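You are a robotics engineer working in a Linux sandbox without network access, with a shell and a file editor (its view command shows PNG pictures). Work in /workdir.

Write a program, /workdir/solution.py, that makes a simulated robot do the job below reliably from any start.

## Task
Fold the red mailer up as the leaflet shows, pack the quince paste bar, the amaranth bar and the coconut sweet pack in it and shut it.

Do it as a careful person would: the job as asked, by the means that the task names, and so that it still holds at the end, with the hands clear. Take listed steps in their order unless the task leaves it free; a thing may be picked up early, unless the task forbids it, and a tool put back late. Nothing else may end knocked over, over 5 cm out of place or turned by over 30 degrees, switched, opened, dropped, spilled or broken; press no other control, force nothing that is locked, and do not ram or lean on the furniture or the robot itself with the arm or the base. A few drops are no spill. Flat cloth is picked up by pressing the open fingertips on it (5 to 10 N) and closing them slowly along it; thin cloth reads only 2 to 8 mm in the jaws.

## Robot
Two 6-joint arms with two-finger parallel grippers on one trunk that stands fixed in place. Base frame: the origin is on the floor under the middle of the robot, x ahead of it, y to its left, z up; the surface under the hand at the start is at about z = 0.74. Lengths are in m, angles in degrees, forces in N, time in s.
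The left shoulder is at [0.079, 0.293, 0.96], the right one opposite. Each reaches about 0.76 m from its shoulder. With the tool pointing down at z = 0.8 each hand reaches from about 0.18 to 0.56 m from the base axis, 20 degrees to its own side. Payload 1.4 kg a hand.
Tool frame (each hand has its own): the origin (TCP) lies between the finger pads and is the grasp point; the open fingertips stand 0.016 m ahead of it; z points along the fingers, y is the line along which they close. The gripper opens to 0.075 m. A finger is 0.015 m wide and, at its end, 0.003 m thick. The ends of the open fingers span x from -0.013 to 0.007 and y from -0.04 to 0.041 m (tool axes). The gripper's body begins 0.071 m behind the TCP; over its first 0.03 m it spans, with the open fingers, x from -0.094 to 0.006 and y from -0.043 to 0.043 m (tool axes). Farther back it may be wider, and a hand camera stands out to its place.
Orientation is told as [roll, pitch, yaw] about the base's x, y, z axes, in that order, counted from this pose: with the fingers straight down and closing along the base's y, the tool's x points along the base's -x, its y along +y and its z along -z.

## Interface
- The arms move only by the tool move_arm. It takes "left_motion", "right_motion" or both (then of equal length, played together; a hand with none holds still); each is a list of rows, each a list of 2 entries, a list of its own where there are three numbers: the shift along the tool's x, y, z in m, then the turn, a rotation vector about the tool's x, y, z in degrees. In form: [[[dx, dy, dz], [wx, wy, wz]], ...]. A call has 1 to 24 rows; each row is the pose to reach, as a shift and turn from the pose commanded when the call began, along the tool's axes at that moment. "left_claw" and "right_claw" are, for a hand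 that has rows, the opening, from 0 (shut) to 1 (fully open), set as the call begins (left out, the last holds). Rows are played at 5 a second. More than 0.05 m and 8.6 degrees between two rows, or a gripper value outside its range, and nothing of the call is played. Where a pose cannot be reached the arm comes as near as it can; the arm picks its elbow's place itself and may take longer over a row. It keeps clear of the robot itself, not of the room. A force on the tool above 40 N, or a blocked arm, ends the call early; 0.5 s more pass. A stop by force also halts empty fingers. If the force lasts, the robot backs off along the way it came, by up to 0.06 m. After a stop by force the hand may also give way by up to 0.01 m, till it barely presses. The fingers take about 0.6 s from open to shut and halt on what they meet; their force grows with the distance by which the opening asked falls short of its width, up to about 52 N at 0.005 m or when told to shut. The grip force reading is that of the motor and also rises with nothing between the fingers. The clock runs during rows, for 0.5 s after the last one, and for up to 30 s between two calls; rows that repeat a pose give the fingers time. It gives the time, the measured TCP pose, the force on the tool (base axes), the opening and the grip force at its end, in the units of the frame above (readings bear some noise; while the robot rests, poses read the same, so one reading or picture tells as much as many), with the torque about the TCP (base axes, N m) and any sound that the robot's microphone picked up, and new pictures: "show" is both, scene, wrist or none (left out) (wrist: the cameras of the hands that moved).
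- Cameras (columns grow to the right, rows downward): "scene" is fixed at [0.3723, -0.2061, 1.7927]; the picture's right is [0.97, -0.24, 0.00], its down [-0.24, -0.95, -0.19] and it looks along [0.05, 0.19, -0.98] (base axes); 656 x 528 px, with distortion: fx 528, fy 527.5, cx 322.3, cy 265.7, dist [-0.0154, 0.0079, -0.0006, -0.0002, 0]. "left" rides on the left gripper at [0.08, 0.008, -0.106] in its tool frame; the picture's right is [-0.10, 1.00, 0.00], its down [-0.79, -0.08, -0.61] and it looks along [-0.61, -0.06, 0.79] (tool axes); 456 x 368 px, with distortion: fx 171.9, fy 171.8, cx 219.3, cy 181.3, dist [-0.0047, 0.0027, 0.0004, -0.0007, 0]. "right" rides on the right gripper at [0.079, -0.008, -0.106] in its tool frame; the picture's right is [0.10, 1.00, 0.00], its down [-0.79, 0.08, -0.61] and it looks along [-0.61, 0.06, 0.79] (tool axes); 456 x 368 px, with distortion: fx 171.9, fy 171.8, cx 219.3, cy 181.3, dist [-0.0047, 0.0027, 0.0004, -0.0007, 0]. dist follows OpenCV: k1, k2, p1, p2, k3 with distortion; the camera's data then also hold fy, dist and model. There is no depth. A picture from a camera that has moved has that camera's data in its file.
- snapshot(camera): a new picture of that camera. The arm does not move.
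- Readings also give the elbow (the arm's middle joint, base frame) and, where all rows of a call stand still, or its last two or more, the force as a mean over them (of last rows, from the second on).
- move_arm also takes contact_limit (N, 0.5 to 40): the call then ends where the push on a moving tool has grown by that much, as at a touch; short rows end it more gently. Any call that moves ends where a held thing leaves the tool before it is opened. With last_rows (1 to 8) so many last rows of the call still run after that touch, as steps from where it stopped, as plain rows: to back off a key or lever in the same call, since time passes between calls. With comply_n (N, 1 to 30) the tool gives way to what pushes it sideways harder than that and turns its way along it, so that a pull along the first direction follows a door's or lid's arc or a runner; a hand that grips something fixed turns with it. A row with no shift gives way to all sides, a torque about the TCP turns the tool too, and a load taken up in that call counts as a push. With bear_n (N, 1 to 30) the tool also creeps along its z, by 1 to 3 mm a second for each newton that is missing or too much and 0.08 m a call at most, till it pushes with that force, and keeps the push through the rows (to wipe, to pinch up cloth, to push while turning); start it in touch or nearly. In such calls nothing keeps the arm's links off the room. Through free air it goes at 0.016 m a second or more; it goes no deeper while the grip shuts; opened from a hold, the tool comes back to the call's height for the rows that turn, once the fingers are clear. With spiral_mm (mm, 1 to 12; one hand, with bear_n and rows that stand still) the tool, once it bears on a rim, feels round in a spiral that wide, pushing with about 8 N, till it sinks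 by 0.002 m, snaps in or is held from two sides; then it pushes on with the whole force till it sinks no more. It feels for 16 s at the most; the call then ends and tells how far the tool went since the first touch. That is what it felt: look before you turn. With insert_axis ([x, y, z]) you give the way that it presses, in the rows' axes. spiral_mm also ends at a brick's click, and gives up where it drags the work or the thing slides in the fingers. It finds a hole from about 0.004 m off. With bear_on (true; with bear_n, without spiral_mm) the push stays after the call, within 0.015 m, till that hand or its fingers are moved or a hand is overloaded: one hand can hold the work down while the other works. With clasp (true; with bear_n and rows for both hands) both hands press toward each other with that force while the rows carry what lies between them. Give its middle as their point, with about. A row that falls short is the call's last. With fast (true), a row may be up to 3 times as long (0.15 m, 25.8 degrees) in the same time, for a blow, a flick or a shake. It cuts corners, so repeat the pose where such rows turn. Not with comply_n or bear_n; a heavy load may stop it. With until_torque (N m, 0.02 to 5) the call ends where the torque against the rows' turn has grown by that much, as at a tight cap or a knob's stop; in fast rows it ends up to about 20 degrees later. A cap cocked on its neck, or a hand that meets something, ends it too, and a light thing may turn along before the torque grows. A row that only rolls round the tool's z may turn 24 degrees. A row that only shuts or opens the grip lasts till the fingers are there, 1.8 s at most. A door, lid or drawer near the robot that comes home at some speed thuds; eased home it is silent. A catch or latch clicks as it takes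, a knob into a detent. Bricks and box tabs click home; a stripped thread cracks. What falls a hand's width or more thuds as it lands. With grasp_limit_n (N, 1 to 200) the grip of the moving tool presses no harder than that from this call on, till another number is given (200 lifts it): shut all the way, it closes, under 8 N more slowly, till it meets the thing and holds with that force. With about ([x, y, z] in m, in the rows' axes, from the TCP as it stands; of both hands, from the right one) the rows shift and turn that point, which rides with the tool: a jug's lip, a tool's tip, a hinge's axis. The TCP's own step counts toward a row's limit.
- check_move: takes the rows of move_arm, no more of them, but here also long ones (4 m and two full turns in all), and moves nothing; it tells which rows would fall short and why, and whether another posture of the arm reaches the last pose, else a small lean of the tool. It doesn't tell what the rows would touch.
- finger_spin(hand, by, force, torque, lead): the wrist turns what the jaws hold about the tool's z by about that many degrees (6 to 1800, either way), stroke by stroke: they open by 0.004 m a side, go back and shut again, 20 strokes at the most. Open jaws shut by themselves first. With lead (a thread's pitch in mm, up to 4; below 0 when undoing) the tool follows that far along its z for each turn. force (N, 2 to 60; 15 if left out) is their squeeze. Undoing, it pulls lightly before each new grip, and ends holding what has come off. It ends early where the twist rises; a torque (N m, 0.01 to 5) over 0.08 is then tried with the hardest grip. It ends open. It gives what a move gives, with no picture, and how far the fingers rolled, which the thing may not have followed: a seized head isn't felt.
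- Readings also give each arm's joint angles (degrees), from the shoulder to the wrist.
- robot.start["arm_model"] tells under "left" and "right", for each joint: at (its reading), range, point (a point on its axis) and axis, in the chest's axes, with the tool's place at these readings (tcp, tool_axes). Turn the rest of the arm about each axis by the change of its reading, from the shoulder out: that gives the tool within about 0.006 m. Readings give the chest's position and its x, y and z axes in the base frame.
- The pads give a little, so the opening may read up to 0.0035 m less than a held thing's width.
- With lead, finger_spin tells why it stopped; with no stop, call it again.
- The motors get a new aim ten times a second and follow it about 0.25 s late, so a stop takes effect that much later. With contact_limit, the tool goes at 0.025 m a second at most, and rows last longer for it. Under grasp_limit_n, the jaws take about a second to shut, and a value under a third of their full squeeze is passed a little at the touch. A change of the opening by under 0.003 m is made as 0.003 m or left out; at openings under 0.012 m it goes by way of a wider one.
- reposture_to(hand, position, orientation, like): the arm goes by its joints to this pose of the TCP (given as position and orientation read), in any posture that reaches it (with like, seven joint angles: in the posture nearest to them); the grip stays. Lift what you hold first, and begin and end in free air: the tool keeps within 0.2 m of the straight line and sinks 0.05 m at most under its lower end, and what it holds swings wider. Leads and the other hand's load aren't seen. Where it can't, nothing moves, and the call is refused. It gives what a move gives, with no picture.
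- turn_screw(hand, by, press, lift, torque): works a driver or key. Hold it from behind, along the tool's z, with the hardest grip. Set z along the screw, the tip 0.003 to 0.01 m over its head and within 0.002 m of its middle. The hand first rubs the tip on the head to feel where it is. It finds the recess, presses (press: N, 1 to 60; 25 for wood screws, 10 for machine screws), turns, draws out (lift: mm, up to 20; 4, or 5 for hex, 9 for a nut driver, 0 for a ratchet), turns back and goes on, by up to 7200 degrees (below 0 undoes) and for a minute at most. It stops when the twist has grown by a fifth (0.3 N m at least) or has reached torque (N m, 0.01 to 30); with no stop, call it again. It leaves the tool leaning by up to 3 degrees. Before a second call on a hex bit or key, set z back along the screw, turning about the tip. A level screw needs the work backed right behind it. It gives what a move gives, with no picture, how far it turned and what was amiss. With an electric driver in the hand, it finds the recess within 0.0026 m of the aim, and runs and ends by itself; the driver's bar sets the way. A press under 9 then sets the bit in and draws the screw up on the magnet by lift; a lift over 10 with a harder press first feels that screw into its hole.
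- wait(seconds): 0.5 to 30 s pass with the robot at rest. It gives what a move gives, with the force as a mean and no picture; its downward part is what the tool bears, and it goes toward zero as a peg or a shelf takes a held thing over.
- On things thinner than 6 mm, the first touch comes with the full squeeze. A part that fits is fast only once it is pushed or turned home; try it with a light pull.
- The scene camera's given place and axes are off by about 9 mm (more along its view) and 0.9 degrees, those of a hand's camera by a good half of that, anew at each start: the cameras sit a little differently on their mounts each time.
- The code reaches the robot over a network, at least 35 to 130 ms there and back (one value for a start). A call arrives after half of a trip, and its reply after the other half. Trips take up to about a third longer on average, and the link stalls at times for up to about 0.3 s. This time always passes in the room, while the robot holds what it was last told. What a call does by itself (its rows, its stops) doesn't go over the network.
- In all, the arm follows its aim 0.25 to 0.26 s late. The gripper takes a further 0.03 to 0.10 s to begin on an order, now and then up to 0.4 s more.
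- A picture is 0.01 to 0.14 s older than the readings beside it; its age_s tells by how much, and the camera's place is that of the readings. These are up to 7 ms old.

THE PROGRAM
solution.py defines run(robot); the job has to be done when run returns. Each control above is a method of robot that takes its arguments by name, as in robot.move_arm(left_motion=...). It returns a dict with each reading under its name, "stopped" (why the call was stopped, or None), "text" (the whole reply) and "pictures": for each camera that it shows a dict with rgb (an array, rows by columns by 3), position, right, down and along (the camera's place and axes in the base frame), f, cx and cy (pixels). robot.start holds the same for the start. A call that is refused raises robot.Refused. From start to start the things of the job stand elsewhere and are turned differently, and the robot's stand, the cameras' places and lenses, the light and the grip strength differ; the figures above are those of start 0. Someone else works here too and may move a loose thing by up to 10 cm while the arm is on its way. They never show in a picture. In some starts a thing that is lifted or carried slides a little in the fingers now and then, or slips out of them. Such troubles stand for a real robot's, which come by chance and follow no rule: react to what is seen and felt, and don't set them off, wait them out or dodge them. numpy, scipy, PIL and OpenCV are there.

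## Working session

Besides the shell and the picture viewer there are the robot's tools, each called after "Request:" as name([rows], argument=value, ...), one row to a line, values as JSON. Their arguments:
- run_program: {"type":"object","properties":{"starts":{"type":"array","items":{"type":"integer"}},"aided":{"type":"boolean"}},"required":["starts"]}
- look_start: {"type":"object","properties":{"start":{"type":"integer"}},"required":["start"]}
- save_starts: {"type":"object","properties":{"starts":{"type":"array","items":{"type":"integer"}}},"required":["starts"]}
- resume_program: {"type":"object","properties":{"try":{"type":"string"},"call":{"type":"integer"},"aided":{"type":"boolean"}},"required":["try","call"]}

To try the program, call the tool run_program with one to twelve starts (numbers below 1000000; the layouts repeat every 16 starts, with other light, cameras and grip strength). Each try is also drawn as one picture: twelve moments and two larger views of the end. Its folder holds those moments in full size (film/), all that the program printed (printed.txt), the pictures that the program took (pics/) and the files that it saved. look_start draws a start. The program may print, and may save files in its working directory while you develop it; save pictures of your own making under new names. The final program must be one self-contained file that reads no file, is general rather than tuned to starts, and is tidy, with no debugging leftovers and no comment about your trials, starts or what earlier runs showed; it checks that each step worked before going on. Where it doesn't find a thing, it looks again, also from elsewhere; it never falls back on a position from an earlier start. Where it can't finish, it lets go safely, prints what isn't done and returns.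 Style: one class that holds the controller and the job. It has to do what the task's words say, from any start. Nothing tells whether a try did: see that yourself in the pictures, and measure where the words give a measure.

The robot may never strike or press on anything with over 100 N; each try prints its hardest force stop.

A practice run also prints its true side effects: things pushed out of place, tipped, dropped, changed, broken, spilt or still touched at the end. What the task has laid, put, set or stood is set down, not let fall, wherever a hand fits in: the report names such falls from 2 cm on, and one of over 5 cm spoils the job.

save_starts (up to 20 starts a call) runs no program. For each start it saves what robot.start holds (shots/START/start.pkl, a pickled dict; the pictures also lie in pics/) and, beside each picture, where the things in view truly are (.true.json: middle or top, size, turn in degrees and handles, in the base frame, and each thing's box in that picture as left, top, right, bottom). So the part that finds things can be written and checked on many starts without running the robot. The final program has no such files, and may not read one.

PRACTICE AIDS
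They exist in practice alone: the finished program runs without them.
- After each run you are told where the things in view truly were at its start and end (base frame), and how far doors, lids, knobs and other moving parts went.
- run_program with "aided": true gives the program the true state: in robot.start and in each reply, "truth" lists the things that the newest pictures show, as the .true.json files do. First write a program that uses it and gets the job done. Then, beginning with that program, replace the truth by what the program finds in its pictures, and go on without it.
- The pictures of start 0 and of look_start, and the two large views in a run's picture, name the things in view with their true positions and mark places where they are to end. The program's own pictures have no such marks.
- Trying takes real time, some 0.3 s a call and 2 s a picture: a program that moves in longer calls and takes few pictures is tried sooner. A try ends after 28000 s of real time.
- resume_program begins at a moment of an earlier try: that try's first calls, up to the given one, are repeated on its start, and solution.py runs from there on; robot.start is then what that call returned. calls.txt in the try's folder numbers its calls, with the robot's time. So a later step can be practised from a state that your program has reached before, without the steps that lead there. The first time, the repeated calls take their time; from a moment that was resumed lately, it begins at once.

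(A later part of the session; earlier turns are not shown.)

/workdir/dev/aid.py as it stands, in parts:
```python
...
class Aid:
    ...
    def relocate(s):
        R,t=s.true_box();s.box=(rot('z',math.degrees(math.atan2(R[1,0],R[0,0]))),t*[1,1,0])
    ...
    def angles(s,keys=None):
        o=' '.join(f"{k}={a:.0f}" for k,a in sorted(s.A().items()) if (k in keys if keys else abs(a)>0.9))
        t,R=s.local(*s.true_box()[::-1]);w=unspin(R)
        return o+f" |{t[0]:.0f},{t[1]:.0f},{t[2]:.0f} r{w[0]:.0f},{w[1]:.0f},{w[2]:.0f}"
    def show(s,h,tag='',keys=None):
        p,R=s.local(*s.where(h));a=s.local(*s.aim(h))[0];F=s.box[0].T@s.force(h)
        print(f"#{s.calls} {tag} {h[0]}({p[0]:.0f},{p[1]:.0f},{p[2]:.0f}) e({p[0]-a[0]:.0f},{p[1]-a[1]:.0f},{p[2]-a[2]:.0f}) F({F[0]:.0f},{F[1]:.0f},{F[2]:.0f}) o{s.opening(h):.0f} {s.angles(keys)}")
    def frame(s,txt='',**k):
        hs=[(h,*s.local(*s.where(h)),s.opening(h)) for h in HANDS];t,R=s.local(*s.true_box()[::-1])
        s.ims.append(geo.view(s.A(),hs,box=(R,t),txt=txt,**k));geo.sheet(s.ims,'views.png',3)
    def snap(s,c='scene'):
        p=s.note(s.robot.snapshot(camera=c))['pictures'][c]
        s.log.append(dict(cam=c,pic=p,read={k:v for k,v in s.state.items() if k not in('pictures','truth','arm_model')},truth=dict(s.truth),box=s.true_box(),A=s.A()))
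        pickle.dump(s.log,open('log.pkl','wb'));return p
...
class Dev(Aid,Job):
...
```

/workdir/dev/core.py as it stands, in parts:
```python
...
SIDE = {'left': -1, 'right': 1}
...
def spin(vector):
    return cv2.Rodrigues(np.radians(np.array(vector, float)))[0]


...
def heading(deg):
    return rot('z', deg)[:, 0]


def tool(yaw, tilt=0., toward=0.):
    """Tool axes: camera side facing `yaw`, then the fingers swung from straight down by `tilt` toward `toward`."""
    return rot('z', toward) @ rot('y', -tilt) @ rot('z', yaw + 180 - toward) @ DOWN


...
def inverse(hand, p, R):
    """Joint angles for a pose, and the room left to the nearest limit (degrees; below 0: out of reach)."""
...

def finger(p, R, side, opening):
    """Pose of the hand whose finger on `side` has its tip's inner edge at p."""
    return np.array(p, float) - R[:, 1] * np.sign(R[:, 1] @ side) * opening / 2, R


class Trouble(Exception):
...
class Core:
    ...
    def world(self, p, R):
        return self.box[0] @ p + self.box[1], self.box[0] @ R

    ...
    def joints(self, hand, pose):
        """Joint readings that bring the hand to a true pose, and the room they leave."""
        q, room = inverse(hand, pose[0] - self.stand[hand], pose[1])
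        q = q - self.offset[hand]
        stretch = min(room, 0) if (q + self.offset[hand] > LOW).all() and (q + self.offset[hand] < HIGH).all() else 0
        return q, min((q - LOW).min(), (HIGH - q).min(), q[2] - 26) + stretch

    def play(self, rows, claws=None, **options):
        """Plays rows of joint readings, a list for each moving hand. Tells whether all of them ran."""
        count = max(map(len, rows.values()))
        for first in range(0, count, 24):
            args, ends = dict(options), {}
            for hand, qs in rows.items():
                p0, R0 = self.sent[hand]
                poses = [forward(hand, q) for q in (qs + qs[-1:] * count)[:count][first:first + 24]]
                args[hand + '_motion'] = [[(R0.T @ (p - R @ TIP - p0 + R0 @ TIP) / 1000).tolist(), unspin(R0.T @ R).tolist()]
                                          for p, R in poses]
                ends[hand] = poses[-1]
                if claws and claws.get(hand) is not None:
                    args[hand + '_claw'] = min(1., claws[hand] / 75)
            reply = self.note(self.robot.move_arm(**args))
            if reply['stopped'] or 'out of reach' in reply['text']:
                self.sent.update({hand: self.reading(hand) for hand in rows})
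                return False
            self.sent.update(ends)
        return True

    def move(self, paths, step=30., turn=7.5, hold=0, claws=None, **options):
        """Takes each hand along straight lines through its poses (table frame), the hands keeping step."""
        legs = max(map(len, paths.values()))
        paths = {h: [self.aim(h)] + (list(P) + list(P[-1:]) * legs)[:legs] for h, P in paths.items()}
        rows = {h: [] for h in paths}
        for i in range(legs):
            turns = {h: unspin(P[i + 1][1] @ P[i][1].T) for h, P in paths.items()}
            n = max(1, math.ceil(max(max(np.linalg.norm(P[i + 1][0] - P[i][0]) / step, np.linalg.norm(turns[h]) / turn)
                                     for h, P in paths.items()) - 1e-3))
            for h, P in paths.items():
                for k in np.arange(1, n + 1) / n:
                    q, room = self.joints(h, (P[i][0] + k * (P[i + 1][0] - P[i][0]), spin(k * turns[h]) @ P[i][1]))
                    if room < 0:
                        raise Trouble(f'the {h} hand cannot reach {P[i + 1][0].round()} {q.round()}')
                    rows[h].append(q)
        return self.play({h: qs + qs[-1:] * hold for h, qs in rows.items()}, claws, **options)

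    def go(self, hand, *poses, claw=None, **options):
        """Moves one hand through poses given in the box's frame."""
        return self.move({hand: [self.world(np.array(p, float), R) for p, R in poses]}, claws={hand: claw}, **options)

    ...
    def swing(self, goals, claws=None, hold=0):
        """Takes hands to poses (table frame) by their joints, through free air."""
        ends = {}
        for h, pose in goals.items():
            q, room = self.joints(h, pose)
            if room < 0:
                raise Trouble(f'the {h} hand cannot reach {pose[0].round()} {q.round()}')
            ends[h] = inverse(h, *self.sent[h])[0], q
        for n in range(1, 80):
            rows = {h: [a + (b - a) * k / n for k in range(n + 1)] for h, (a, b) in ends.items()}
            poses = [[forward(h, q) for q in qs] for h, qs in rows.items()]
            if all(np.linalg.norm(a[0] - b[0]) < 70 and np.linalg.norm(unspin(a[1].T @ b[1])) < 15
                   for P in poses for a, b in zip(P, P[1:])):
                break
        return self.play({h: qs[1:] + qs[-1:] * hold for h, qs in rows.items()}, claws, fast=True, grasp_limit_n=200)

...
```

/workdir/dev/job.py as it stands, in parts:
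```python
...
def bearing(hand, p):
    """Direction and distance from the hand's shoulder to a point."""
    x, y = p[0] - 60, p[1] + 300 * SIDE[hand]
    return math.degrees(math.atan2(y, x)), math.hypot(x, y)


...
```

```bash
cd /workdir/dev; cat sight.py job.py aid.py; cat ../solution.py
```

```text
from core import *
from scipy.optimize import least_squares

CARD = 3.


def both_sides(half):
    return half + [(-u, v) for u, v in half[::-1] if u]


def make_panels():
    """The blank, in mm: u to the right, v toward the lid. name: (parent, point on the crease, its axis, outline)."""
    panels = {
        'base': (None, None, None, both_sides([(98.2, -59), (98.2, 59)])),
        'front': ('base', (0, -59), (-1, 0), both_sides([(0, -107.5), (5, -108.7), (9, -112), (10.3, -117), (94.8, -117), (94.8, -59)])),
        'back': ('base', (0, 59), (1, 0), both_sides([(94.8, 59), (94.8, 116.9)])),
        'lid': ('back', (0, 116.9), (1, 0), both_sides([(87, 116.9), (87, 231.6)])),
        'tuck': ('lid', (0, 231.6), (1, 0), both_sides([(83, 231.6), (83, 264), (77, 277), (63.5, 284)]))}
    ear = [(94.8, 62.5), (146, 62.5), (150, 67), (150, 99.5), (125, 113.5), (94.8, 115.3)]
    for hand, s in SIDE.items():
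        for name, parent, outline in (
                ('front ear', 'front', [(u, -v) for u, v in ear[:1] + ear[:0:-1]]),
                ('back ear', 'back', ear),
                ('outer', 'base', [(98.2, -60.5), (156.3, -60.5), (156.3, 60.5), (98.2, 60.5)]),
                ('top', hand + ' outer', [(156.3, -57), (163, -57), (163, 57), (156.3, 57)]),
                ('inner', hand + ' top', [(163, -56.7), (219.5, -53.5), (219.5, 53.5), (163, 56.7)]),
                ('wing', 'lid', [(87, 120), (97, 121), (110, 129.8), (122.3, 144.2), (132, 158.7), (136.3, 172), (136.3, 208), (87, 225)])):
            panels[f'{hand} {name}'] = (parent, (s * outline[0][0], 0), (0, -s), [(s * u, v) for u, v in outline][::s])
    return panels


PANELS = make_panels()
NAMES = list(PANELS)


def panel_frames(angles, box):
    """Where each panel's flat coordinates (u, v, 0 in the middle of the card) lie in the table frame."""
    frames = {'base': (box[0], box[1] + box[0] @ UP * CARD / 2)}
    for name, (parent, point, axis, _) in list(PANELS.items())[1:]:
        R, c, (Rp, tp) = spin(angles.get(name, 0.) * np.array([*axis, 0.])), np.array([*point, 0.]), frames[parent]
        frames[name] = (Rp @ R, tp + Rp @ (c - R @ c))
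    return frames


def survey_blank():
    """A map of the panels (two cells a mm), points along their edges, and which creases carry which panel."""
    chart, rims = np.full((840, 920), -1, np.int8), []
    for k, (_, _, _, outline) in enumerate(PANELS.values()):
        O = np.array(outline, float)
        chart[cv2.fillPoly(np.zeros(chart.shape, np.uint8), [np.int32((O + (230, 125)) * 2)], 1) > 0] = k
        for a, b in zip(O, np.roll(O, -1, 0)):
            length = np.linalg.norm(b - a)
            n, along = max(1, int(length / 6)), (b - a) / length
            rims += [(k, *(a + along * (1.5 + (i + .5) / n * (length - 3))), 0, *along, 0) for i in range(n) if length > 7]
    rims = np.array(rims)
    beyond = np.int32((rims[:, 1:3] + rims[:, [5, 4]] * (1, -1) + (230, 125)) * 2)
    carries = np.eye(len(NAMES), dtype=bool)
    for k, name in enumerate(NAMES[1:], 1):
        carries[:, k] |= carries[:, NAMES.index(PANELS[name][0])]
    return chart, rims[:, 0].astype(int), rims[:, 1:4], rims[:, 4:], chart[beyond[:, 1], beyond[:, 0]] < 0, carries


CHART, RIM_PANEL, RIM_POINT, RIM_ALONG, RIM_CUT, CARRIES = survey_blank()


def project(view, points):
    X = (points - view['t']) @ view['R']
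    z = np.maximum(X[..., 2], 5.)
    x, y = X[..., 0] / z, X[..., 1] / z
    k1, k2, p1, p2, _ = view['dist']
    r2 = np.minimum(x * x + y * y, 4)
    gain = 1 + k1 * r2 + k2 * r2 * r2
    return np.stack([view['f'] * (x * gain + 2 * p1 * x * y + p2 * (r2 + 2 * x * x)) + view['cx'],
                     view['fy'] * (y * gain + p1 * (r2 + 2 * y * y) + 2 * p2 * x * y) + view['cy']], -1)


def sample(image, pixels):
    pixels = np.clip(pixels, -99, 9999).astype(np.float32)
    return cv2.remap(image, pixels[..., 0], pixels[..., 1], cv2.INTER_LINEAR)


def is_card(rgb):
    r, g, b = np.moveaxis(rgb, -1, 0)
    return (g < .5 * r) & (g - b < .2 * (r - b)) & (r > 25)


def is_wood(rgb):
    r, g, b = np.moveaxis(rgb, -1, 0)
    return (g > .57 * r) & (g < .88 * r) & (g - b > .16 * r) & (b > .22 * r) & (r > 25)


def unit(vectors):
    return vectors / (np.linalg.norm(vectors, axis=-1, keepdims=True) + 1e-9)


def make_view(picture, R, t):
    image = cv2.GaussianBlur(picture['rgb'].astype(np.float32), (0, 0), .6)
    view = {'f': picture['f'], 'fy': picture['fy'], 'cx': picture['cx'] - .5, 'cy': picture['cy'] - .5, 'dist': picture['dist']}
    return dict(view, image=image, R=R, t=t, vote=is_card(image).astype(np.float32) - is_wood(image))


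def told_pose(picture):
    U, _, V = np.linalg.svd(np.array([picture['right'], picture['down'], picture['along']]).T)
    return U @ V, np.array(picture['position']) * 1000 - TABLE * UP


def first_hit(frames, eye, points):
    """The first panel on the sight line through each point (-1: none), and how far along it lies (1: at the point)."""
    which, depth = np.full(len(points), -1), np.full(len(points), np.inf)
    for k, (R, t) in enumerate(frames.values()):
        o, d = (eye - t) @ R, (points - eye) @ R
        s = -o[2] / (d[:, 2] + 1e-9)
        cell = np.clip((o[:2] + d[:, :2] * s[:, None] + (230, 125)) * 2, 0, (919, 839)).astype(int)
        hit = (CHART[cell[:, 1], cell[:, 0]] == k) & (s > 0) & (s < depth)
        which[hit], depth[hit] = k, s[hit]
    return which, depth


def match_edges(view, frames, reach):
    """Seeks the mailer's edges within `reach` pixels of where the model has them.
    Gives the points, their panels, the directions searched and the offsets found (nan: no such edge there)."""
    Rs, ts = (np.array(x)[RIM_PANEL] for x in zip(*frames.values()))
    P, along = np.einsum('nij,nj->ni', Rs, RIM_POINT) + ts, np.einsum('nij,nj->ni', Rs, RIM_ALONG)
    ray = P - view['t']
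    far = np.linalg.norm(ray, axis=1)
    out = unit(np.cross(ray, along))
    out *= np.sign((out * np.cross(along, Rs[:, :, 2])).sum(1))[:, None]
    rim = P + Rs[:, :, 2] * np.sign((out * Rs[:, :, 2]).sum(1))[:, None] * CARD / 2
    aside = out * (1 + 2.5 * far / view['f'])[:, None]
    inner, inner_depth = first_hit(frames, view['t'], P - aside)
    outer, outer_depth = first_hit(frames, view['t'], rim + aside)
    seen = (inner >= 0) & ((1 - inner_depth) * far < 6) & (ray @ view['R'][:, 2] > .45 * far) & (far > 60)
    skyline = outer < 0
    seen &= skyline | (RIM_CUT & (inner == RIM_PANEL) & ((outer_depth - 1) * far > 12))
    P, along, out, skyline, panel = np.where(skyline[:, None], rim, P)[seen], along[seen], out[seen], skyline[seen], RIM_PANEL[seen]
    if not len(P):
        return P, panel, P[:, :2], P[:, 0], skyline
    at = project(view, P)
    normal = unit(project(view, P + along) - at)[:, ::-1] * (1, -1)
    normal *= np.sign((normal * (project(view, P + out) - at)).sum(1))[:, None]
    steps = np.arange(-reach - 3, reach + 3.1, .5)
    rgb = sample(view['image'], at[:, None] + normal[:, None] * steps[:, None])
    card, wood, i = is_card(rgb), is_wood(rgb), np.arange(6, len(steps) - 6)
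    tint = rgb[..., 1] - .53 * rgb[..., 0]
    crossing = (tint[:, i] < 0) & (tint[:, i + 1] >= 0) & card[:, i - 5] & wood[:, i + 4] & wood[:, i + 6]
    change = np.abs(np.diff(np.log(rgb[..., :2] + 8), axis=1)).sum(2)
    change = cv2.GaussianBlur(change, (9, 1), 2)
    ridge = (change[:, i] > .035) & (change[:, i] >= change[:, i - 1]) & (change[:, i] > change[:, i + 1]) & card[:, i - 6] & card[:, i + 6]
    offsets = steps[i] + np.where(skyline[:, None], .3 + .5 * tint[:, i] / (tint[:, i] - tint[:, i + 1] - 1e-6), .25)
    cost = np.where(np.where(skyline[:, None], crossing, ridge), np.abs(offsets), np.inf)
    best = cost.argmin(1)
    offset = np.where(np.isfinite(cost.min(1)), offsets[np.arange(len(P)), best], np.nan)
    clear = (card | wood)[:, len(steps) // 2 + np.array([-6, 6])].all(1) | np.isfinite(offset)
    return P[clear], panel[clear], normal[clear], offset[clear], skyline[clear]


def pixel_rates(view, P, normal):
    """How the points' pictures move along the normals, per mm of their own movement."""
    at = project(view, P)
    return np.stack([((project(view, P + d * .1) - at) * normal).sum(1) * 10 for d in np.eye(3)], 1)


def twist_rates(rates, P, centre):
    return np.hstack([rates, np.radians(np.cross(P - centre, rates))])


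def fit_model(views, angles, box, box_slack, angle_slack, view_slack, reaches=(12, 9, 6, 4, 3, 2.5, 2.5)):
    """Fits the box's pose, the creases named in angle_slack and the cameras' poses to the pictures.
    A slack is how far (mm, degrees) a figure is likely to be off. The views are moved in place."""
    angles, creases = dict(angles), list(angle_slack)
    slack = np.maximum(np.concatenate([box_slack, [angle_slack[c] for c in creases], *view_slack]), 1e-3)
    total, first_view = np.zeros(len(slack)), 6 + len(creases)
    for reach in reaches:
        frames = panel_frames(angles, box)
        H, g, found = np.diag(slack ** -2.), -total / slack ** 2, []
        for n, view in enumerate(views):
            P, panel, normal, offset, skyline = match_edges(view, frames, reach)
            found.append(np.c_[panel, np.abs(offset) < 1.5])
            good = np.isfinite(offset)
            P, panel, offset, rates = P[good], panel[good], offset[good], pixel_rates(view, P[good], normal[good])
            J = np.zeros((len(P), len(slack)))
            J[:, :6] = twist_rates(rates, P, box[1])
            J[:, first_view + 6 * n:first_view + 6 * n + 6] = -twist_rates(rates, P, view['t'])
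            for k, name in enumerate(creases, 6):
                (R, t), (_, point, axis, _) = frames[name], PANELS[name]
                J[:, k] = CARRIES[NAMES.index(name), panel] * (twist_rates(rates, P, R @ [*point, 0] + t)[:, 3:] @ R @ [*axis, 0])
            weight = np.where(skyline[good], 1., .3) / (1 + (offset / max(.7, reach / 4)) ** 2)
            H += J.T @ (J * weight[:, None])
            g += J.T @ (weight * offset)
        step = np.linalg.solve(H, g)
        total += step
        box = (spin(step[3:6]) @ box[0], box[1] + step[:3])
        for name, change in zip(creases, step[6:]):
            angles[name] = angles.get(name, 0.) + change
        for view, change in zip(views, step[first_view:].reshape(-1, 6)):
            view['R'], view['t'] = spin(change[3:]) @ view['R'], view['t'] + change[:3]
    return {'angles': angles, 'box': box, 'found': np.vstack(found), 'spread': np.linalg.inv(H)}


def silhouette(view, frames, scale=.5):
    mask = np.zeros(np.int32(np.array(view['vote'].shape) * scale), np.uint8)
    for name, (R, t) in frames.items():
        corners = np.array(PANELS[name][3]) @ R.T[:2] + t
        if ((corners - view['t']) @ view['R'][:, 2]).min() > 10:
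            cv2.fillPoly(mask, [np.int32(np.clip((project(view, corners) + .5) * scale - .5, -3e3, 3e3) * 16)], 1, shift=4)
    return mask


def overlap(view, frames):
    """Card pixels less table pixels within the model's outline."""
    mask = silhouette(view, frames)
    if 'small' not in view:
        view['small'] = cv2.resize(view['vote'], mask.shape[::-1], interpolation=cv2.INTER_AREA)
    return view['small'][mask > 0].sum()


def top_view(view, image, height=0., cell=4.):
    """The picture laid on a level plane: rows along x from 0, columns along y from -700."""
    x, y = np.meshgrid(np.arange(0, 900, cell), np.arange(-700, 700, cell), indexing='ij')
    points = np.stack([x, y, np.full(x.shape, height)], -1)
    return sample(image, np.where(((points - view['t']) @ view['R'][:, 2] > 5)[..., None], project(view, points), -99))


def find_blank(views):
    """The flat blank's pose, by laying its outline on the pictures every way; and the share of it that is seen."""
    votes, best = np.clip(sum(top_view(v, v['vote']) for v in views), -1, 1), (-np.inf,)
    votes = np.pad(votes, 75)
    for yaw in range(0, 360, 4):
        stamp = np.zeros((151, 151), np.uint8)
        for _, _, _, outline in PANELS.values():
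            cv2.fillPoly(stamp, [np.int32((np.array(outline) @ rot('z', yaw)[:2, :2].T / 4 + 75)[:, ::-1] * 16)], 1, shift=4)
        stamp = 2. * stamp - cv2.dilate(stamp, np.ones((9, 9)))
        _, score, _, (j, i) = cv2.minMaxLoc(cv2.matchTemplate(votes, np.float32(stamp), cv2.TM_CCORR))
        if score > best[0]:
            best = score, (rot('z', yaw), np.array([4. * i, 4. * j - 700, 0])), score / np.abs(stamp).sum()
    return best[1:]


def aim_view(view, frames):
    """Turns a camera, whose direction may be some degrees off, till the model covers the card in its picture."""
    for step in (6, 3, 3, 1.5):
        turns = [view['R'] @ spin(step * (np.array(k) - (2, 2, 1))) for k in np.ndindex(5, 5, 3)]
        overlap(view, frames)
        view['R'] = max(turns, key=lambda R: overlap(dict(view, R=R), frames))
from sight import *

CENTROID = np.array([0, 55., 0])
PRESS_SPOTS = np.array([(u, v, 0.) for u, v in [(0, -80), (0, 0), (0, 90), (0, 170), (0, 250)] + [
    (s * u, v) for s in (1, -1) for u, v in [(185, 0), (110, 0), (70, -80), (70, 90), (85, 185)]]])


def yaw_of(R):
    return math.degrees(math.atan2(R[1, 0], R[0, 0]))


def bearing(hand, p):
    """Direction and distance from the hand's shoulder to a point."""
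    x, y = p[0] - 60, p[1] + 300 * SIDE[hand]
    return math.degrees(math.atan2(y, x)), math.hypot(x, y)


def upright(hand, p):
    """A pose with the fingers down, or as near to that as the reach allows."""
    toward, far = bearing(hand, p)
    return p, tool(180, min(40., max(0., far - 400) / 4), toward)


class Job(Core):
    def stroke(self, course, spots):
        """The poses of both hands, as far as they can follow the blank's course on these two spots."""
        poses = []
        for R, t in course:
            left, right = spots @ R.T + t
            pair = {'left': upright('left', left), 'right': upright('right', right)}
            if left[1] - right[1] < 130 or min(left[0], right[0]) < max(self.edge + 25, 240) or any(
                    self.joints(h, pose)[1] < 6 for h, pose in pair.items()):
                break
            poses.append(pair)
        return poses

    def slide(self, x, y, yaw):
        """Slides the flat blank under two pressing hands, till its centroid and direction are as given."""
        for _ in range(8):
            centre, now = self.box[0] @ CENTROID + self.box[1], yaw_of(self.box[0])
            shift, turn = np.array([x, y, 0]) - centre, wrap(yaw - now)
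            if np.linalg.norm(shift) < 20 and abs(turn) < 7:
                return
            course = [(centre + k * shift, now) for k in np.linspace(0, 1, int(np.linalg.norm(shift) / 25) + 2)]
            course += [(centre + shift, now + k * turn) for k in np.linspace(0, 1, int(abs(turn) / 8) + 2)[1:]]
            course = [(rot('z', a), c - rot('z', a) @ CENTROID) for c, a in course]
            pairs = [np.array([a, b]) for a in PRESS_SPOTS for b in PRESS_SPOTS if 190 < np.linalg.norm(a - b) < 340]
            poses = max((self.stroke(course, pair) for pair in pairs), key=lambda P: len(P) and
                        len(P) - max(bearing(h, pair[h][0])[1] for pair in P for h in HANDS) / 200)
            self.swing({h: (p + 70 * UP, R) for h, (p, R) in poses[0].items()}, {h: 0 for h in HANDS})
            self.move({h: [(p + 10 * UP, R)] for h, (p, R) in poses[0].items()})
            self.move({h: [self.aim(h)] for h in HANDS}, hold=6, bear_n=4)
            for h in HANDS: self.show(h,'down')
            self.sent = {h: self.reading(h) for h in HANDS}
            low = {h: self.where(h)[0][2] - 1.5 for h in HANDS}
            self.move({h: [(pair[h][0] + low[h] * UP, pair[h][1]) for pair in poses[1:]] for h in HANDS}, hold=2, bear_n=4)
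            for h in HANDS: self.show(h,'end')
            self.sent = {h: self.reading(h) for h in HANDS}
            self.move({h: [(self.aim(h)[0] + 70 * UP, self.aim(h)[1])] for h in HANDS})
            self.locate()
        raise Trouble('the blank could not be slid into place')

    def nip(self, hand, edge, out, camera):
        """Starts a flat flap: one finger hooks its edge, the other bears on the card inside the crease, and the hand rolls."""
        inward = -heading(out)

        def pose(tilt, reach, z):
            return finger(np.array([*edge, z]) + reach * inward, tool(camera, tilt, out), inward, 75)
        self.go(hand, pose(-3.5, 69, 12), claw=75, grasp_limit_n=200)
        self.go(hand, pose(-3.5, 69, 1), pose(-3.5, 84, 1), pose(-3.5, 80, -10), step=10)
        self.show(hand,'press')
        self.go(hand, pose(-3.5, 82, -10), claw=0, hold=2, grasp_limit_n=12)
        self.show(hand,'shut')
        self.go(hand, *[pose(t, 86 + t * .2, -11 - t * .2) for t in (4, 11, 18, 25, 32)])
        self.show(hand,'rolled')
        p, R = self.local(*self.where(hand))
        self.go(hand, (p + 25 * UP, R), pose(-3.5, 69, 40), claw=75, grasp_limit_n=200)
"""dev helper: truth-based box pose, logging"""
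from core import *
import geo,pickle
from bot2 import SHORT,DQ
from bot3 import PIV
np.set_printoptions(precision=1,suppress=True,linewidth=200)
class Aid:
    truth=None
    def note(s,r):
        if s.truth is None: s.truth={};s.calls=-1;s.ims=[];s.log=[]
        s.calls+=1
        s.now={t['name'].replace('red mailer ',''):t for t in r.get('truth') or []};s.truth.update(s.now)
        for l in r['text'].split('\n'):
            if not l.startswith(('left_','right_','chest','t:','taken','left joints','right joints','stops so')) and l.strip(): print('    >',l[:170])
        return super().note(r)
    def A(s): return {SHORT[n]:t['now'] for n,t in s.truth.items() if n in SHORT}
    def true_box(s):
        A=s.A();T=geo.frames(A);X=[];Y=[]
        for n,t in s.now.items():
            if SHORT.get(n) in PIV:
                k=SHORT[n];R,tt=T[geo.PAN[k][0]];X.append(R@[*PIV[k],1.5]+tt);Y.append(t['pivot'])
            elif n=='red mailer': X.append([0,0,1.5]);Y.append(t['centre'])
        if len(X)<4: return s.box
        X=np.array(X);Y=np.array(Y)*1000-[0,0,739.7]
        U,_,V=np.linalg.svd((Y-Y.mean(0)).T@(X-X.mean(0)));R=U@np.diag([1,1,np.linalg.det(U@V)])@V
        return R,Y.mean(0)-R@X.mean(0)
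    def relocate(s):
        R,t=s.true_box();s.box=(rot('z',math.degrees(math.atan2(R[1,0],R[0,0]))),t*[1,1,0])
    def boxtxt(s):
        R,t=s.true_box();return f"box {t[0]:.0f},{t[1]:.0f} yaw {math.degrees(math.atan2(R[1,0],R[0,0])):.1f}"
    def angles(s,keys=None):
        o=' '.join(f"{k}={a:.0f}" for k,a in sorted(s.A().items()) if (k in keys if keys else abs(a)>0.9))
        t,R=s.local(*s.true_box()[::-1]);w=unspin(R)
        return o+f" |{t[0]:.0f},{t[1]:.0f},{t[2]:.0f} r{w[0]:.0f},{w[1]:.0f},{w[2]:.0f}"
    def show(s,h,tag='',keys=None):
        p,R=s.local(*s.where(h));a=s.local(*s.aim(h))[0];F=s.box[0].T@s.force(h)
        print(f"#{s.calls} {tag} {h[0]}({p[0]:.0f},{p[1]:.0f},{p[2]:.0f}) e({p[0]-a[0]:.0f},{p[1]-a[1]:.0f},{p[2]-a[2]:.0f}) F({F[0]:.0f},{F[1]:.0f},{F[2]:.0f}) o{s.opening(h):.0f} {s.angles(keys)}")
    def frame(s,txt='',**k):
        hs=[(h,*s.local(*s.where(h)),s.opening(h)) for h in HANDS];t,R=s.local(*s.true_box()[::-1])
        s.ims.append(geo.view(s.A(),hs,box=(R,t),txt=txt,**k));geo.sheet(s.ims,'views.png',3)
    def snap(s,c='scene'):
        p=s.note(s.robot.snapshot(camera=c))['pictures'][c]
        s.log.append(dict(cam=c,pic=p,read={k:v for k,v in s.state.items() if k not in('pictures','truth','arm_model')},truth=dict(s.truth),box=s.true_box(),A=s.A()))
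        pickle.dump(s.log,open('log.pkl','wb'));return p
from sight import *
LONGN={'F':'front','B':'back','L':'lid','T':'tuck'}
for h in HANDS:
    for k,n in (('fe','front ear'),('be','back ear'),('o','outer'),('t','top'),('i','inner'),('w','wing')): LONGN[h[0]+k]=h+' '+n
def longA(A): return {LONGN[k]:a for k,a in A.items()}
def draw(view,frames,sc=2,reach=3):
    im=cv2.resize(np.clip(view['image']*1.3,0,255).astype(np.uint8)[...,::-1],None,fx=sc,fy=sc,interpolation=cv2.INTER_CUBIC)
    P,panel,n,off,sky=match_edges(view,frames,reach)
    for a,o,k in zip(project(view,P),off,sky): cv2.circle(im,tuple(np.clip((a+.5)*sc-.5,-9e3,9e3).round().astype(int)),1,((0,255,0) if k else (255,255,0)) if abs(o)<1.5 else (255,0,255),-1)
    return im

from job import Job
CAL=pickle.load(open('/workdir/dev/cal3.pkl','rb'))
class Dev(Aid,Job):
    def __init__(s,robot,n=None):
        Job.__init__(s,robot)
        import os;n=int(os.getcwd().split('start')[-1]);s.n=n
        for h in HANDS:
            x=CAL[n,h];s.offset[h]=x[:6];s.stand[h]=x[25:28]*[1,SIDE[h],1]
        s.edge={12:255,2:280,19:280}[n];s.snap();s.relocate()
    def locate(s): s.snap();s.relocate();print(s.boxtxt())
import sys,time
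sys.path.insert(0,'/workdir/dev')
from aid import *
def run(robot):
    b=Dev(robot)
    for h,edge,out in (('right',(30,-117),-90),('left',(30,284),90)):
        b.swing({h:b.world(np.array([*edge,50])-32*heading(out),tool(180))},{h:75})
        for k in range(3):
            b.nip(h,edge,out,180);b.relocate();print(b.angles())
            if b.A()['F' if h=='right' else 'T']>8: break
        b.park(h);b.locate()
```

```bash
cd /workdir/dev; cat geo.py; tail -5 ../runs/028_start12/calls.txt | cut -c1-200; cat ../runs/028_start12/printed.txt; ls ../runs/028_start12 ../runs/028_start12/film
```

```text
"""Articulated mailer + gripper models, clearance and a painter's viewer (box frame, mm)."""
import numpy as np,cv2
from k2 import *
def _sym(h): return h+[(-u,v) for u,v in h[::-1] if u]
# name: (parent, point on hinge, axis, outline)
PAN={'base':(None,None,None,_sym([(98.2,-59),(98.2,59)])),
 'F':('base',(0,-59),(-1,0),_sym([(0,-107.5),(5,-108.7),(9,-112),(10.3,-117),(96,-117),(96,-59)])),
 'B':('base',(0,59),(1,0),_sym([(96,59),(96,116.9)])),
 'L':('B',(0,116.9),(1,0),_sym([(88.3,116.9),(88.3,231.6)])),
 'T':('L',(0,231.6),(1,0),_sym([(83.5,231.6),(83.5,264.5),(82,272),(77.6,278.6),(71,283),(63.5,284.5)]))}
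for k,s in (('r',1),('l',-1)):
    m=lambda P:[(s*u,v) for u,v in P][::s]
    ear=[(94.8,62.5),(146,62.5),(150,67),(150,99.5),(125,113.5),(94.8,115.3)]
    PAN[k+'fe']=('F',(s*94.8,0),(0,-s),m([(u,-v) for u,v in ear][::-1]))
    PAN[k+'be']=('B',(s*94.8,0),(0,-s),m(ear))
    PAN[k+'o']=('base',(s*98.2,0),(0,-s),m([(98.2,-60.5),(156.3,-60.5),(156.3,60.5),(98.2,60.5)]))
    PAN[k+'t']=(k+'o',(s*156.3,0),(0,-s),m([(156.3,-57),(163,-57),(163,57),(156.3,57)]))
    PAN[k+'i']=(k+'t',(s*163,0),(0,-s),m([(163,-56.7),(219.5,-53.5),(219.5,53.5),(163,56.7)]))
    PAN[k+'w']=('L',(s*87,0),(0,-s),m([(87,120),(97,122),(110,131),(122,145),(132,159),(137,172),(137,208),(87,225)]))
def frames(A):
    T={'base':(np.eye(3),np.zeros(3))}
    for n,(par,pt,ax,_) in PAN.items():
        if par:
            R=cv2.Rodrigues(np.radians(A.get(n,0.))*np.array([*ax,0.]))[0];c=np.array([*pt,1.5]);Rp,tp=T[par]
            T[n]=(Rp@R,tp+Rp@(c-R@c))
    return T
def pt(A,n,u,v,z=1.5):
    R,t=frames(A)[n];return R@[u,v,z]+t
def hand_pts(h,op):
    """surface points in the tool frame, origin at the fingertips' middle; op: opening in mm"""
    P=[];L=[]
    for s in (1,-1):
        for d in np.r_[0:30:3,30:88:6]:
            th=np.interp(d,[0,25,45,68,87],[3,7,16,28,28]);x0=max(-94,np.interp(d,[0,69],[-6,-94]))
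            for x in np.linspace(x0,7,max(2,int((7-x0)/6))):
                for y in (op/2,min(op/2+th,max(48,op/2+3))): P.append((x,s*y,-d));L.append('fin%+d'%s)
    for d in (87,100,117,140):
        for x in np.linspace(-94,6,11):
            for y in np.linspace(-48,48,11):
                if d==87 or abs(y)>47 or x<-93 or x>5: P.append((x,y,-d));L.append('body')
    for d in range(150,230,15):
        for a in np.arange(0,6.28,.4): P.append((-44+35*np.cos(a),35*np.sin(a),-d));L.append('wrist')
    c=np.array([80,8 if h=='left' else -8,-122.])
    for d in np.array(np.meshgrid(*[[-13,0,13]]*3)).reshape(3,-1).T: P.append(c+d);L.append('cam')
    for k in np.linspace(0,1,9): P.append(c*k+(1-k)*np.array([0,0,-140]));L.append('cam')
    return np.array(P,float),np.array(L)
def clear(A,h,p,R,op,other=None):
    """least distance of the hand from each panel and the table"""
    P,L=hand_pts(h,op);W=P@R.T+p;out={}
    i=W[:,2].argmin();out['table']=(W[i,2],L[i])
    for n,(Rn,tn) in frames(A).items():
        Q=(W-tn)@Rn;O=np.array(PAN[n][3],float);a=O;b=np.roll(O,-1,0);e=b-a
        w=Q[:,None,:2]-a;t=np.clip((w*e).sum(2)/(e*e).sum(1),0,1);d=np.linalg.norm(w-t[...,None]*e,axis=2).min(1)
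        ins=(((a[:,1]>Q[:,1:2])!=(b[:,1]>Q[:,1:2]))&(w[...,0]<e[:,0]*w[...,1]/(e[:,1]+1e-9))).sum(1)%2==1
        D=np.hypot(np.where(ins,0,d),Q[:,2]-1.5)-1.5;i=D.argmin();out[n]=(D[i],L[i])
    if other is not None:
        P2,L2=hand_pts(other[0],other[3]);W2=P2@other[2].T+other[1]
        from scipy.spatial import cKDTree
        d,j=cKDTree(W2).query(W);i=d.argmin();out['hand']=(d[i],L[i]+'/'+L2[j[i]])
    return out
def near(A,h,p,R,op,other=None,lim=12):
    return ' '.join(f"{k}:{d:.0f}({l})" for k,(d,l) in clear(A,h,np.array(p,float),R,op,other).items() if d<(lim if k!='hand' else 60))
def hand_faces(h,op):
    from scipy.spatial import ConvexHull
    P,L=hand_pts(h,op);F=[]
    for l in ('fin+1','fin-1','body','wrist','cam'):
        Q=P[L==l]
        if l=='cam': Q=Q[:27]
        F+=[Q[s] for s in ConvexHull(Q,qhull_options='Qt').simplices]
    return F
def view(A,hands,az=-60,el=25,size=(420,340),sc=.85,c=(0,20,90),box=None,txt=''):
    """orthographic z-buffered view; hands: (h,p,R,op)"""
    d=-(Rz(az)@Ry(-el)@[1,0,0]);r=Rz(az)@[0,1,0];dn=np.cross(d,r);M=np.array([r,dn,d])
    im=np.full((size[1],size[0],3),235,np.uint8);zb=np.full(im.shape[:2],1e9);yy,xx=np.mgrid[:size[1],:size[0]]
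    def draw(W,col,edge):
        X=(W-c)@M.T*sc+[size[0]/2,size[1]/2,0];n=sum(np.cross(X[i]-X[0],X[i+1]-X[0]) for i in range(1,len(X)-1));n=n/(np.linalg.norm(n)+1e-9)
        m=np.zeros(im.shape[:2],np.uint8);q=[(X[:,:2]*16).astype(np.int32)];cv2.fillPoly(m,q,1,shift=4)
        if edge: cv2.polylines(m,q,True,2,1,shift=4)
        z=np.clip(X[0,2]-(n[0]*(xx-X[0,0])+n[1]*(yy-X[0,1]))/(n[2] if abs(n[2])>1e-3 else 1e-3),X[:,2].min(),X[:,2].max());k=(m>0)&(z<zb)
        im[k]=np.array(col)*(.55+.45*abs(n@[.3,.5,.81]));im[k&(m==2)]=0;zb[k]=z[k]
    draw(np.array([[-300,-170,-.5],[300,-170,-.5],[300,330,-.5],[-300,330,-.5]]),(170,210,235),1)
    Rb,tb=box or (np.eye(3),np.zeros(3))
    for n,(R,t) in frames(A).items():
        O=np.array(PAN[n][3],float);draw((np.c_[O,O[:,0]*0+1.5]@R.T+t)@Rb.T+tb,(70,70,240),1)
    for h,p,R,op in hands:
        for f in hand_faces(h,op): draw(f@R.T+p,(150,200,120) if h=='left' else (220,160,120),0)
    cv2.putText(im,txt,(4,14),0,.45,(0,0,0),1)
    return im
def sheet(ims,fn,cols=3):
    ims=ims+[ims[0]*0]*(-len(ims)%cols)
    cv2.imwrite(fn,np.vstack([np.hstack(ims[i:i+cols]) for i in range(0,len(ims),cols)]))
67 83.6 s move_arm
68 85.9 s move_arm
69 88.2 s move_arm
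70 90.0 s move_arm
71 90.1 s snapshot
#4 press r(30,-79,-1) e(0,-5,12) F(3,-0,25) o74  |-1,4,0 r0,-0,0
#5 shut r(30,-78,-0) e(-0,-6,12) F(1,-4,23) o69  |-1,2,0 r-0,-0,0
#6 rolled r(31,-65,16) e(1,-9,14) F(-0,-1,9) o44 F=1 |-1,1,0 r0,0,-0
F=1 |0,0,0 r0,-0,0
#9 press r(31,-79,-1) e(1,-5,12) F(2,-0,23) o74 F=1 |-1,5,0 r0,-0,0
#10 shut r(31,-79,-1) e(1,-7,12) F(2,-4,23) o67 F=1 |-1,2,0 r0,-0,0
#11 rolled r(31,-68,18) e(1,-12,15) F(-1,-3,11) o50 F=10 |-1,3,0 r-0,-0,0
F=10 |0,0,1 r-0,-0,-0
box 385,-58 yaw -8.2
#17 press l(28,245,-1) e(-2,4,11) F(1,1,19) o75 F=10 |-0,-2,1 r-0,0,0
#18 shut l(28,244,-1) e(-2,5,11) F(3,3,19) o71 F=10 |-0,-0,1 r-0,0,-0
#19 rolled l(29,230,15) e(-1,6,12) F(1,-0,10) o44 F=10 T=9 |-0,0,1 r-0,0,0
F=10 T=9 |0,0,1 r-0,0,0
box 384,-59 yaw -8.2
../runs/028_start12:
calls.txt
film
film.png
log.pkl
pics
printed.txt
solution.py

../runs/028_start12/film:
00_59s.png
01_59s.png
02_59s.png
03_64s.png
04_69s.png
05_76s.png
06_76s.png
07_78s.png
08_84s.png
09_90s.png
10_90s.png
11_90s.png
```

View /workdir/start0/pics/000_scene.png

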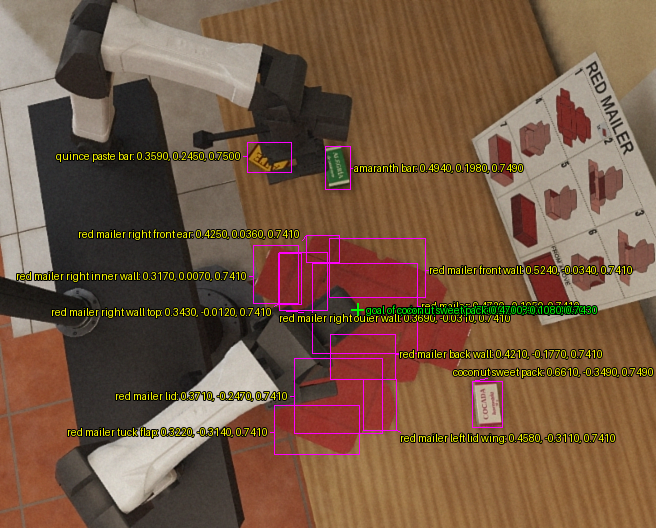

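```bash
cd /workdir; cat > solution.py <<'E'
import sys,time
sys.path.insert(0,'/workdir/dev')
from aid import *
def arc(r,a,u=0,v0=59,s=1): return np.array([u,v0+s*r*math.cos(math.radians(a)),r*math.sin(math.radians(a))])
def run(robot):
    b=Dev(robot)
    H=tool(180,50,90);V=heading(90)
    L=lambda p,t=55:finger(p,tool(180,t,-90),V,75)
    b.swing({'right':b.world(np.array([0,-15,50.]),H),'left':b.world(*L([0,300,40]))},{'right':0,'left':75})
    b.move({'right':[b.world(np.array([0,-15,z]),H) for z in (10,-8)],'left':[b.world(*L([0,300,z])) for z in (12,2)]},step=15,hold=1)
    b.show('right','hold');b.show('left','down')
    b.go('left',L([0,258,2]),step=12);b.show('left','under')
    b.go('left',*[L(arc(r,a),t) for r,a,t in ((195,8,58),(190,20,62),(185,35,66))]);b.show('left','lift');b.show('right');b.frame()
    b.go('left',*[L(arc(r,a),t) for r,a,t in ((180,50,70),(175,65,75),(172,75,78))]);b.show('left','lift');b.show('right');b.frame()
    b.go('left',L(arc(200,62),75),L(arc(255,45),75));b.show('left','off');b.frame()
    P=lambda p,t=75:(np.array(p,float),tool(180,t,-90))
    b.go('left',P([0,270,60]),claw=0);b.show('left','low');b.frame()
    b.go('left',P([0,110,50]));b.show('left','in');b.frame()
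    b.go('left',P([0,70,50],70));b.show('left','90');b.show('right')
    b.go('left',P([0,45,47],65));b.show('left','110');b.show('right')
    b.go('left',P([0,25,42],60));b.show('left','130');b.show('right');b.frame()
    b.go('left',P([0,110,70],65));b.show('left','back')
E
```

```text
(no output)
```

Request:
resume_program(try="028_start12", call=71, aided=true)

```text
start 12: the program crashed; ended at 99 s after 6 calls; force stops 0; side effects: sweets box is still touched; sweets box lid is still touched; sweets box flap is still touched; picture: runs/029_start12/film.png
truly, at the start (base frame, m): red mailer middle [0.386, 0.015, 0.741], turned -84.0 degrees; quince paste bar middle [0.333, 0.281, 0.75], turned -149.0 degrees; red mailer inside top [0.39, 0.016, 0.743], turned -84.0 degrees; amaranth bar middle [0.581, 0.278, 0.749], turned 22.0 degrees; coconut sweet pack middle [0.531, -0.208, 0.749], turned -17.0 degrees; red mailer right front ear middle [0.314, -0.115, 0.741], turned to -0.0 degrees (shut 90.0, open 0.0); red mailer right outer wall middle [0.401, -0.112, 0.741], turned to -0.0 degrees (shut 90.0, open 0.0); red mailer right wall top middle [0.404, -0.144, 0.741], turned to 0.0 degrees (shut 90.0, open 0.0); red mailer right inner wall middle [0.408, -0.175, 0.741], turned to 0.0 degrees (shut 90.0, open 0.0); red mailer front wall middle [0.299, 0.005, 0.741], turned to 0.0 degrees (shut 90.0, open 0.0); red mailer right back ear middle [0.486, -0.096, 0.741], turned to 0.0 degrees (shut 90.0, open 0.0); red mailer left front ear middle [0.287, 0.126, 0.741], turned to -0.0 degrees (shut 90.0, open 0.0); red mailer left inner wall middle [0.365, 0.206, 0.741], turned to 0.0 degrees (shut 90.0, open 0.0); red mailer left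 wall top middle [0.369, 0.174, 0.741], turned to 0.0 degrees (shut 90.0, open 0.0); red mailer left outer wall middle [0.372, 0.142, 0.741], turned to -0.0 degrees (shut 90.0, open 0.0); red mailer back wall middle [0.474, 0.025, 0.741], turned to -0.0 degrees (shut 90.0, open 0.0)
truly, at the end (base frame, m): red mailer middle [0.384, -0.059, 0.742], turned -8.0 degrees; quince paste bar middle [0.333, 0.281, 0.75], turned -149.0 degrees; red mailer inside top [0.385, -0.055, 0.743], turned -8.0 degrees; amaranth bar middle [0.581, 0.278, 0.749], turned 22.0 degrees; coconut sweet pack middle [0.558, -0.218, 0.749], turned -44.0 degrees; red mailer tuck flap middle [0.399, 0.043, 0.933], turned to 11.8 degrees (shut 90.0, open 0.0); red mailer front wall middle [0.372, -0.146, 0.746], turned to 9.9 degrees (shut 90.0, open 0.0); red mailer back wall middle [0.394, 0.01, 0.768], turned to 67.5 degrees (shut 90.0, open 0.0); red mailer lid middle [0.397, 0.032, 0.851], turned to 11.2 degrees (shut 90.0, open 0.0); red mailer left outer wall middle [0.258, -0.041, 0.742], turned to 0.1 degrees (shut 90.0, open 0.0); red mailer right outer wall middle [0.51, -0.077, 0.742], turned to 0.0 degrees (shut 90.0, open 0.0); red mailer left front ear middle [0.252, -0.128, 0.746], turned to 0.3 degrees (shut 90.0, open 0.0); red mailer right front ear middle [0.492, -0.162, 0.746], turned to 0.2 degrees (shut 90.0, open 0.0); red mailer left lid wing middle [0.29, 0.048, 0.853], turned to 0.1 degrees (shut 90.0, open 0.0); red mailer right lid wing middle [0.505, 0.017, 0.853], turned to 0.5 degrees (shut 90.0, open 0.0); red mailer left back ear middle [0.274, 0.027, 0.767], turned to 0.2 degrees (shut 90.0, open 0.0)
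truly, parts that move: red mailer right front ear turns from 90 (shut) to 0 (open) degrees: -0 at the start, -0 to 0.2 on the way, 0.2 at the end; red mailer right outer wall turns from 90 (shut) to 0 (open) degrees: -0 at the start, -0 to 0.1 on the way, 0 at the end; red mailer right wall top turns from 90 (shut) to 0 (open) degrees: 0 at the start, 0 to 0.3 on the way, 0.3 at the end; red mailer right inner wall turns from 90 (shut) to 0 (open) degrees: 0 at the start, 0 to 0.2 on the way, 0.2 at the end; red mailer front wall turns from 90 (shut) to 0 (open) degrees: 0 at the start, 0 to 9.9 on the way, 9.9 at the end; red mailer right back ear turns from 90 (shut) to 0 (open) degrees: 0 at the start, 0 to 0.3 on the way, 0.3 at the end; red mailer left front ear turns from 90 (shut) to 0 (open) degrees: -0 at the start, -0 to 0.3 on the way, 0.3 at the end; red mailer left inner wall turns from 90 (shut) to 0 (open) degrees: 0 at the start, 0 to 0 on the way, -0 at the end
#3 hold r(-2,-12,2) e(-2,3,10) F(-1,-1,6) o0 F=10 T=9 |0,0,0 r-0,0,0
#3 down l(-1,278,34) e(-1,-1,1) F(-1,-1,1) o75 F=10 T=9 |0,0,0 r-0,0,0
#4 under l(-1,239,32) e(-1,3,-0) F(4,5,-0) o75 B=1 F=10 L=1 T=11 |0,-0,0 r-0,0,-0
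#5 lift l(-1,198,134) e(-1,3,-6) F(3,4,-3) o75 B=22 F=10 L=12 T=12 |0,-0,1 r1,-0,0
#5  r(-2,-12,3) e(-2,3,11) F(2,-1,6) o0 B=22 F=10 L=12 T=12 |0,-0,1 r1,-0,0
#6 lift l(-1,96,202) e(-1,1,-1) F(4,2,-2) o75 B=68 F=10 L=11 T=12 |0,-1,1 r-0,0,0
#6  r(-2,-12,2) e(-2,3,10) F(-0,-1,5) o0 B=68 F=10 L=11 T=12 |0,-1,1 r-0,0,0
Traceback (most recent call last):
  File "solution.py", line 15, in run
    b.go('left',L(arc(200,62),75),L(arc(255,45),75));b.show('left','off');b.frame()
    ~~~~^^^^^^^^^^^^^^^^^^^^^^^^^^^^^^^^^^^^^^^^^^^^
  File "/workdir/dev/core.py", line 167, in go
    return self.move({hand: [self.world(np.array(p, float), R) for p, R in poses]}, claws={hand: claw}, **options)
           ~~~~~~~~~^^^^^^^^^^^^^^^^^^^^^^^^^^^^^^^^^^^^^^^^^^^^^^^^^^^^^^^^^^^^^^^^^^^^^^^^^^^^^^^^^^^^^^^^^^^^^^
  File "/workdir/dev/core.py", line 161, in move
    raise Trouble(f'the {h} hand cannot reach {P[i + 1][0].round()} {q.round()}')
core.Trouble: the left hand cannot reach [417. 168. 217.] [  2.  49.  69.  88.  15. -18.]
```

```bash
cd /workdir; python - <<'E'
import re
s=open('dev/core.py').read()
s=s.replace('''    def play(self, rows''','''    def solve(self, hand, pose):
        """Joint readings for a pose, with the fingers leaning away from the shoulder where the reach calls for it."""
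        p, R = pose
        axis = np.cross(R[:, 2], heading(bearing(hand, p - 180 * R[:, 2])[0]))
        for lean in range(26):
            q, room = self.joints(hand, (p, spin(lean * axis) @ R))
            if room > 1.5:
                return q
        raise Trouble(f'the {hand} hand cannot reach {p.round()} {self.joints(hand, pose)[0].round()}')

    def play(self, rows''')
s=s.replace('''                    q, room = self.joints(h, (P[i][0] + k * (P[i + 1][0] - P[i][0]), spin(k * turns[h]) @ P[i][1]))
                    if room < 0:
                        raise Trouble(f'the {h} hand cannot reach {P[i + 1][0].round()} {q.round()}')
                    rows[h].append(q)
''','''                    rows[h].append(self.solve(h, (P[i][0] + k * (P[i + 1][0] - P[i][0]), spin(k * turns[h]) @ P[i][1])))
''')
s=s.replace('''        ends = {}
        for h, pose in goals.items():
            q, room = self.joints(h, pose)
            if room < 0:
                raise Trouble(f'the {h} hand cannot reach {pose[0].round()} {q.round()}')
            ends[h] = inverse(h, *self.sent[h])[0], q
''','''        ends = {h: (inverse(h, *self.sent[h])[0], self.solve(h, pose)) for h, pose in goals.items()}
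''')
s=s.replace('''def finger(p''','''def bearing(hand, p):
    """Direction and distance from the hand's shoulder to a point."""
    x, y = p[0] - 60, p[1] + 300 * SIDE[hand]
    return math.degrees(math.atan2(y, x)), math.hypot(x, y)


def finger(p''')
open('dev/core.py','w').write(s)
s=open('dev/job.py').read()
s=re.sub(r'def bearing.*?\n\n\n','',s,count=1,flags=re.S)
open('dev/job.py','w').write(s)
E
cat >> dev/aid.py <<'E'
def arc(r,a,u=0,v0=59,s=1): return np.array([u,v0+s*r*math.cos(math.radians(a)),r*math.sin(math.radians(a))])
def P3(*a): return np.array(a,float)
E
cat > solution.py <<'E'
import sys,time
sys.path.insert(0,'/workdir/dev')
from aid import *
def run(robot):
    b=Dev(robot)
    H=tool(180,52,90);V=heading(90)
    L=lambda p,t=55:finger(p,tool(180,t,-90),V,75)
    b.swing({'right':b.world(P3(0,-30,50),H),'left':b.world(*L([0,300,40]))},{'right':0,'left':75})
    b.move({'right':[b.world(P3(0,-30,z),H) for z in (10,-16)],'left':[b.world(*L([0,300,z])) for z in (12,2)]},step=15,hold=1)
    b.show('right','hold')
    b.go('left',L([0,258,2]),*[L(arc(r,a)) for r,a in ((192,8),(183,20),(175,35))]);b.show('left','lift')
    b.go('left',*[L(arc(170,a)) for a in range(50,111,15)]);b.show('left','lift');b.frame()
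    b.go('left',*[L(arc(170,a)) for a in (124,137)]);b.show('left','top');b.show('right');b.frame()
    b.go('left',*[L(arc(170,a)) for a in (120,100,80)]);b.show('left','back');b.frame()
    b.go('right',(P3(0,-40,60),H));b.snap();b.relocate()
    # front
    K=tool(180,5,90)
    F=lambda p,t=55:finger(p,tool(180,t,90),-V,24)
    b.go('left',(P3(30,130,270),tool(180,30,-90)),(P3(30,0,270),tool(180)),claw=0)
    b.move({'left':[b.world(P3(30,8,z),K) for z in (60,)],'right':[b.world(*F([-35,-130,40]))]},claws={'right':24})
    b.move({'left':[b.world(P3(30,8,z),K) for z in (10,-6)],'right':[b.world(*F([-35,-130,z])) for z in (12,2)]},step=15,hold=1)
    b.show('left','hold');b.frame()
    A=lambda r,a:F(arc(r,a,-35,-59,-1))
    b.go('right',F([-35,-106,2]),*[A(45,a) for a in range(15,91,15)],step=12);b.show('right','90');b.frame()
    b.go('right',*[A(45,a) for a in (105,118,128)],step=12);b.show('right','130');b.show('left');b.frame()
    b.go('right',A(45,100),A(50,70),F([-35,-110,70]));b.show('right','back')
    b.go('left',(P3(30,0,100),K));b.snap();print(b.angles())
E
```

```text
(no output)
```

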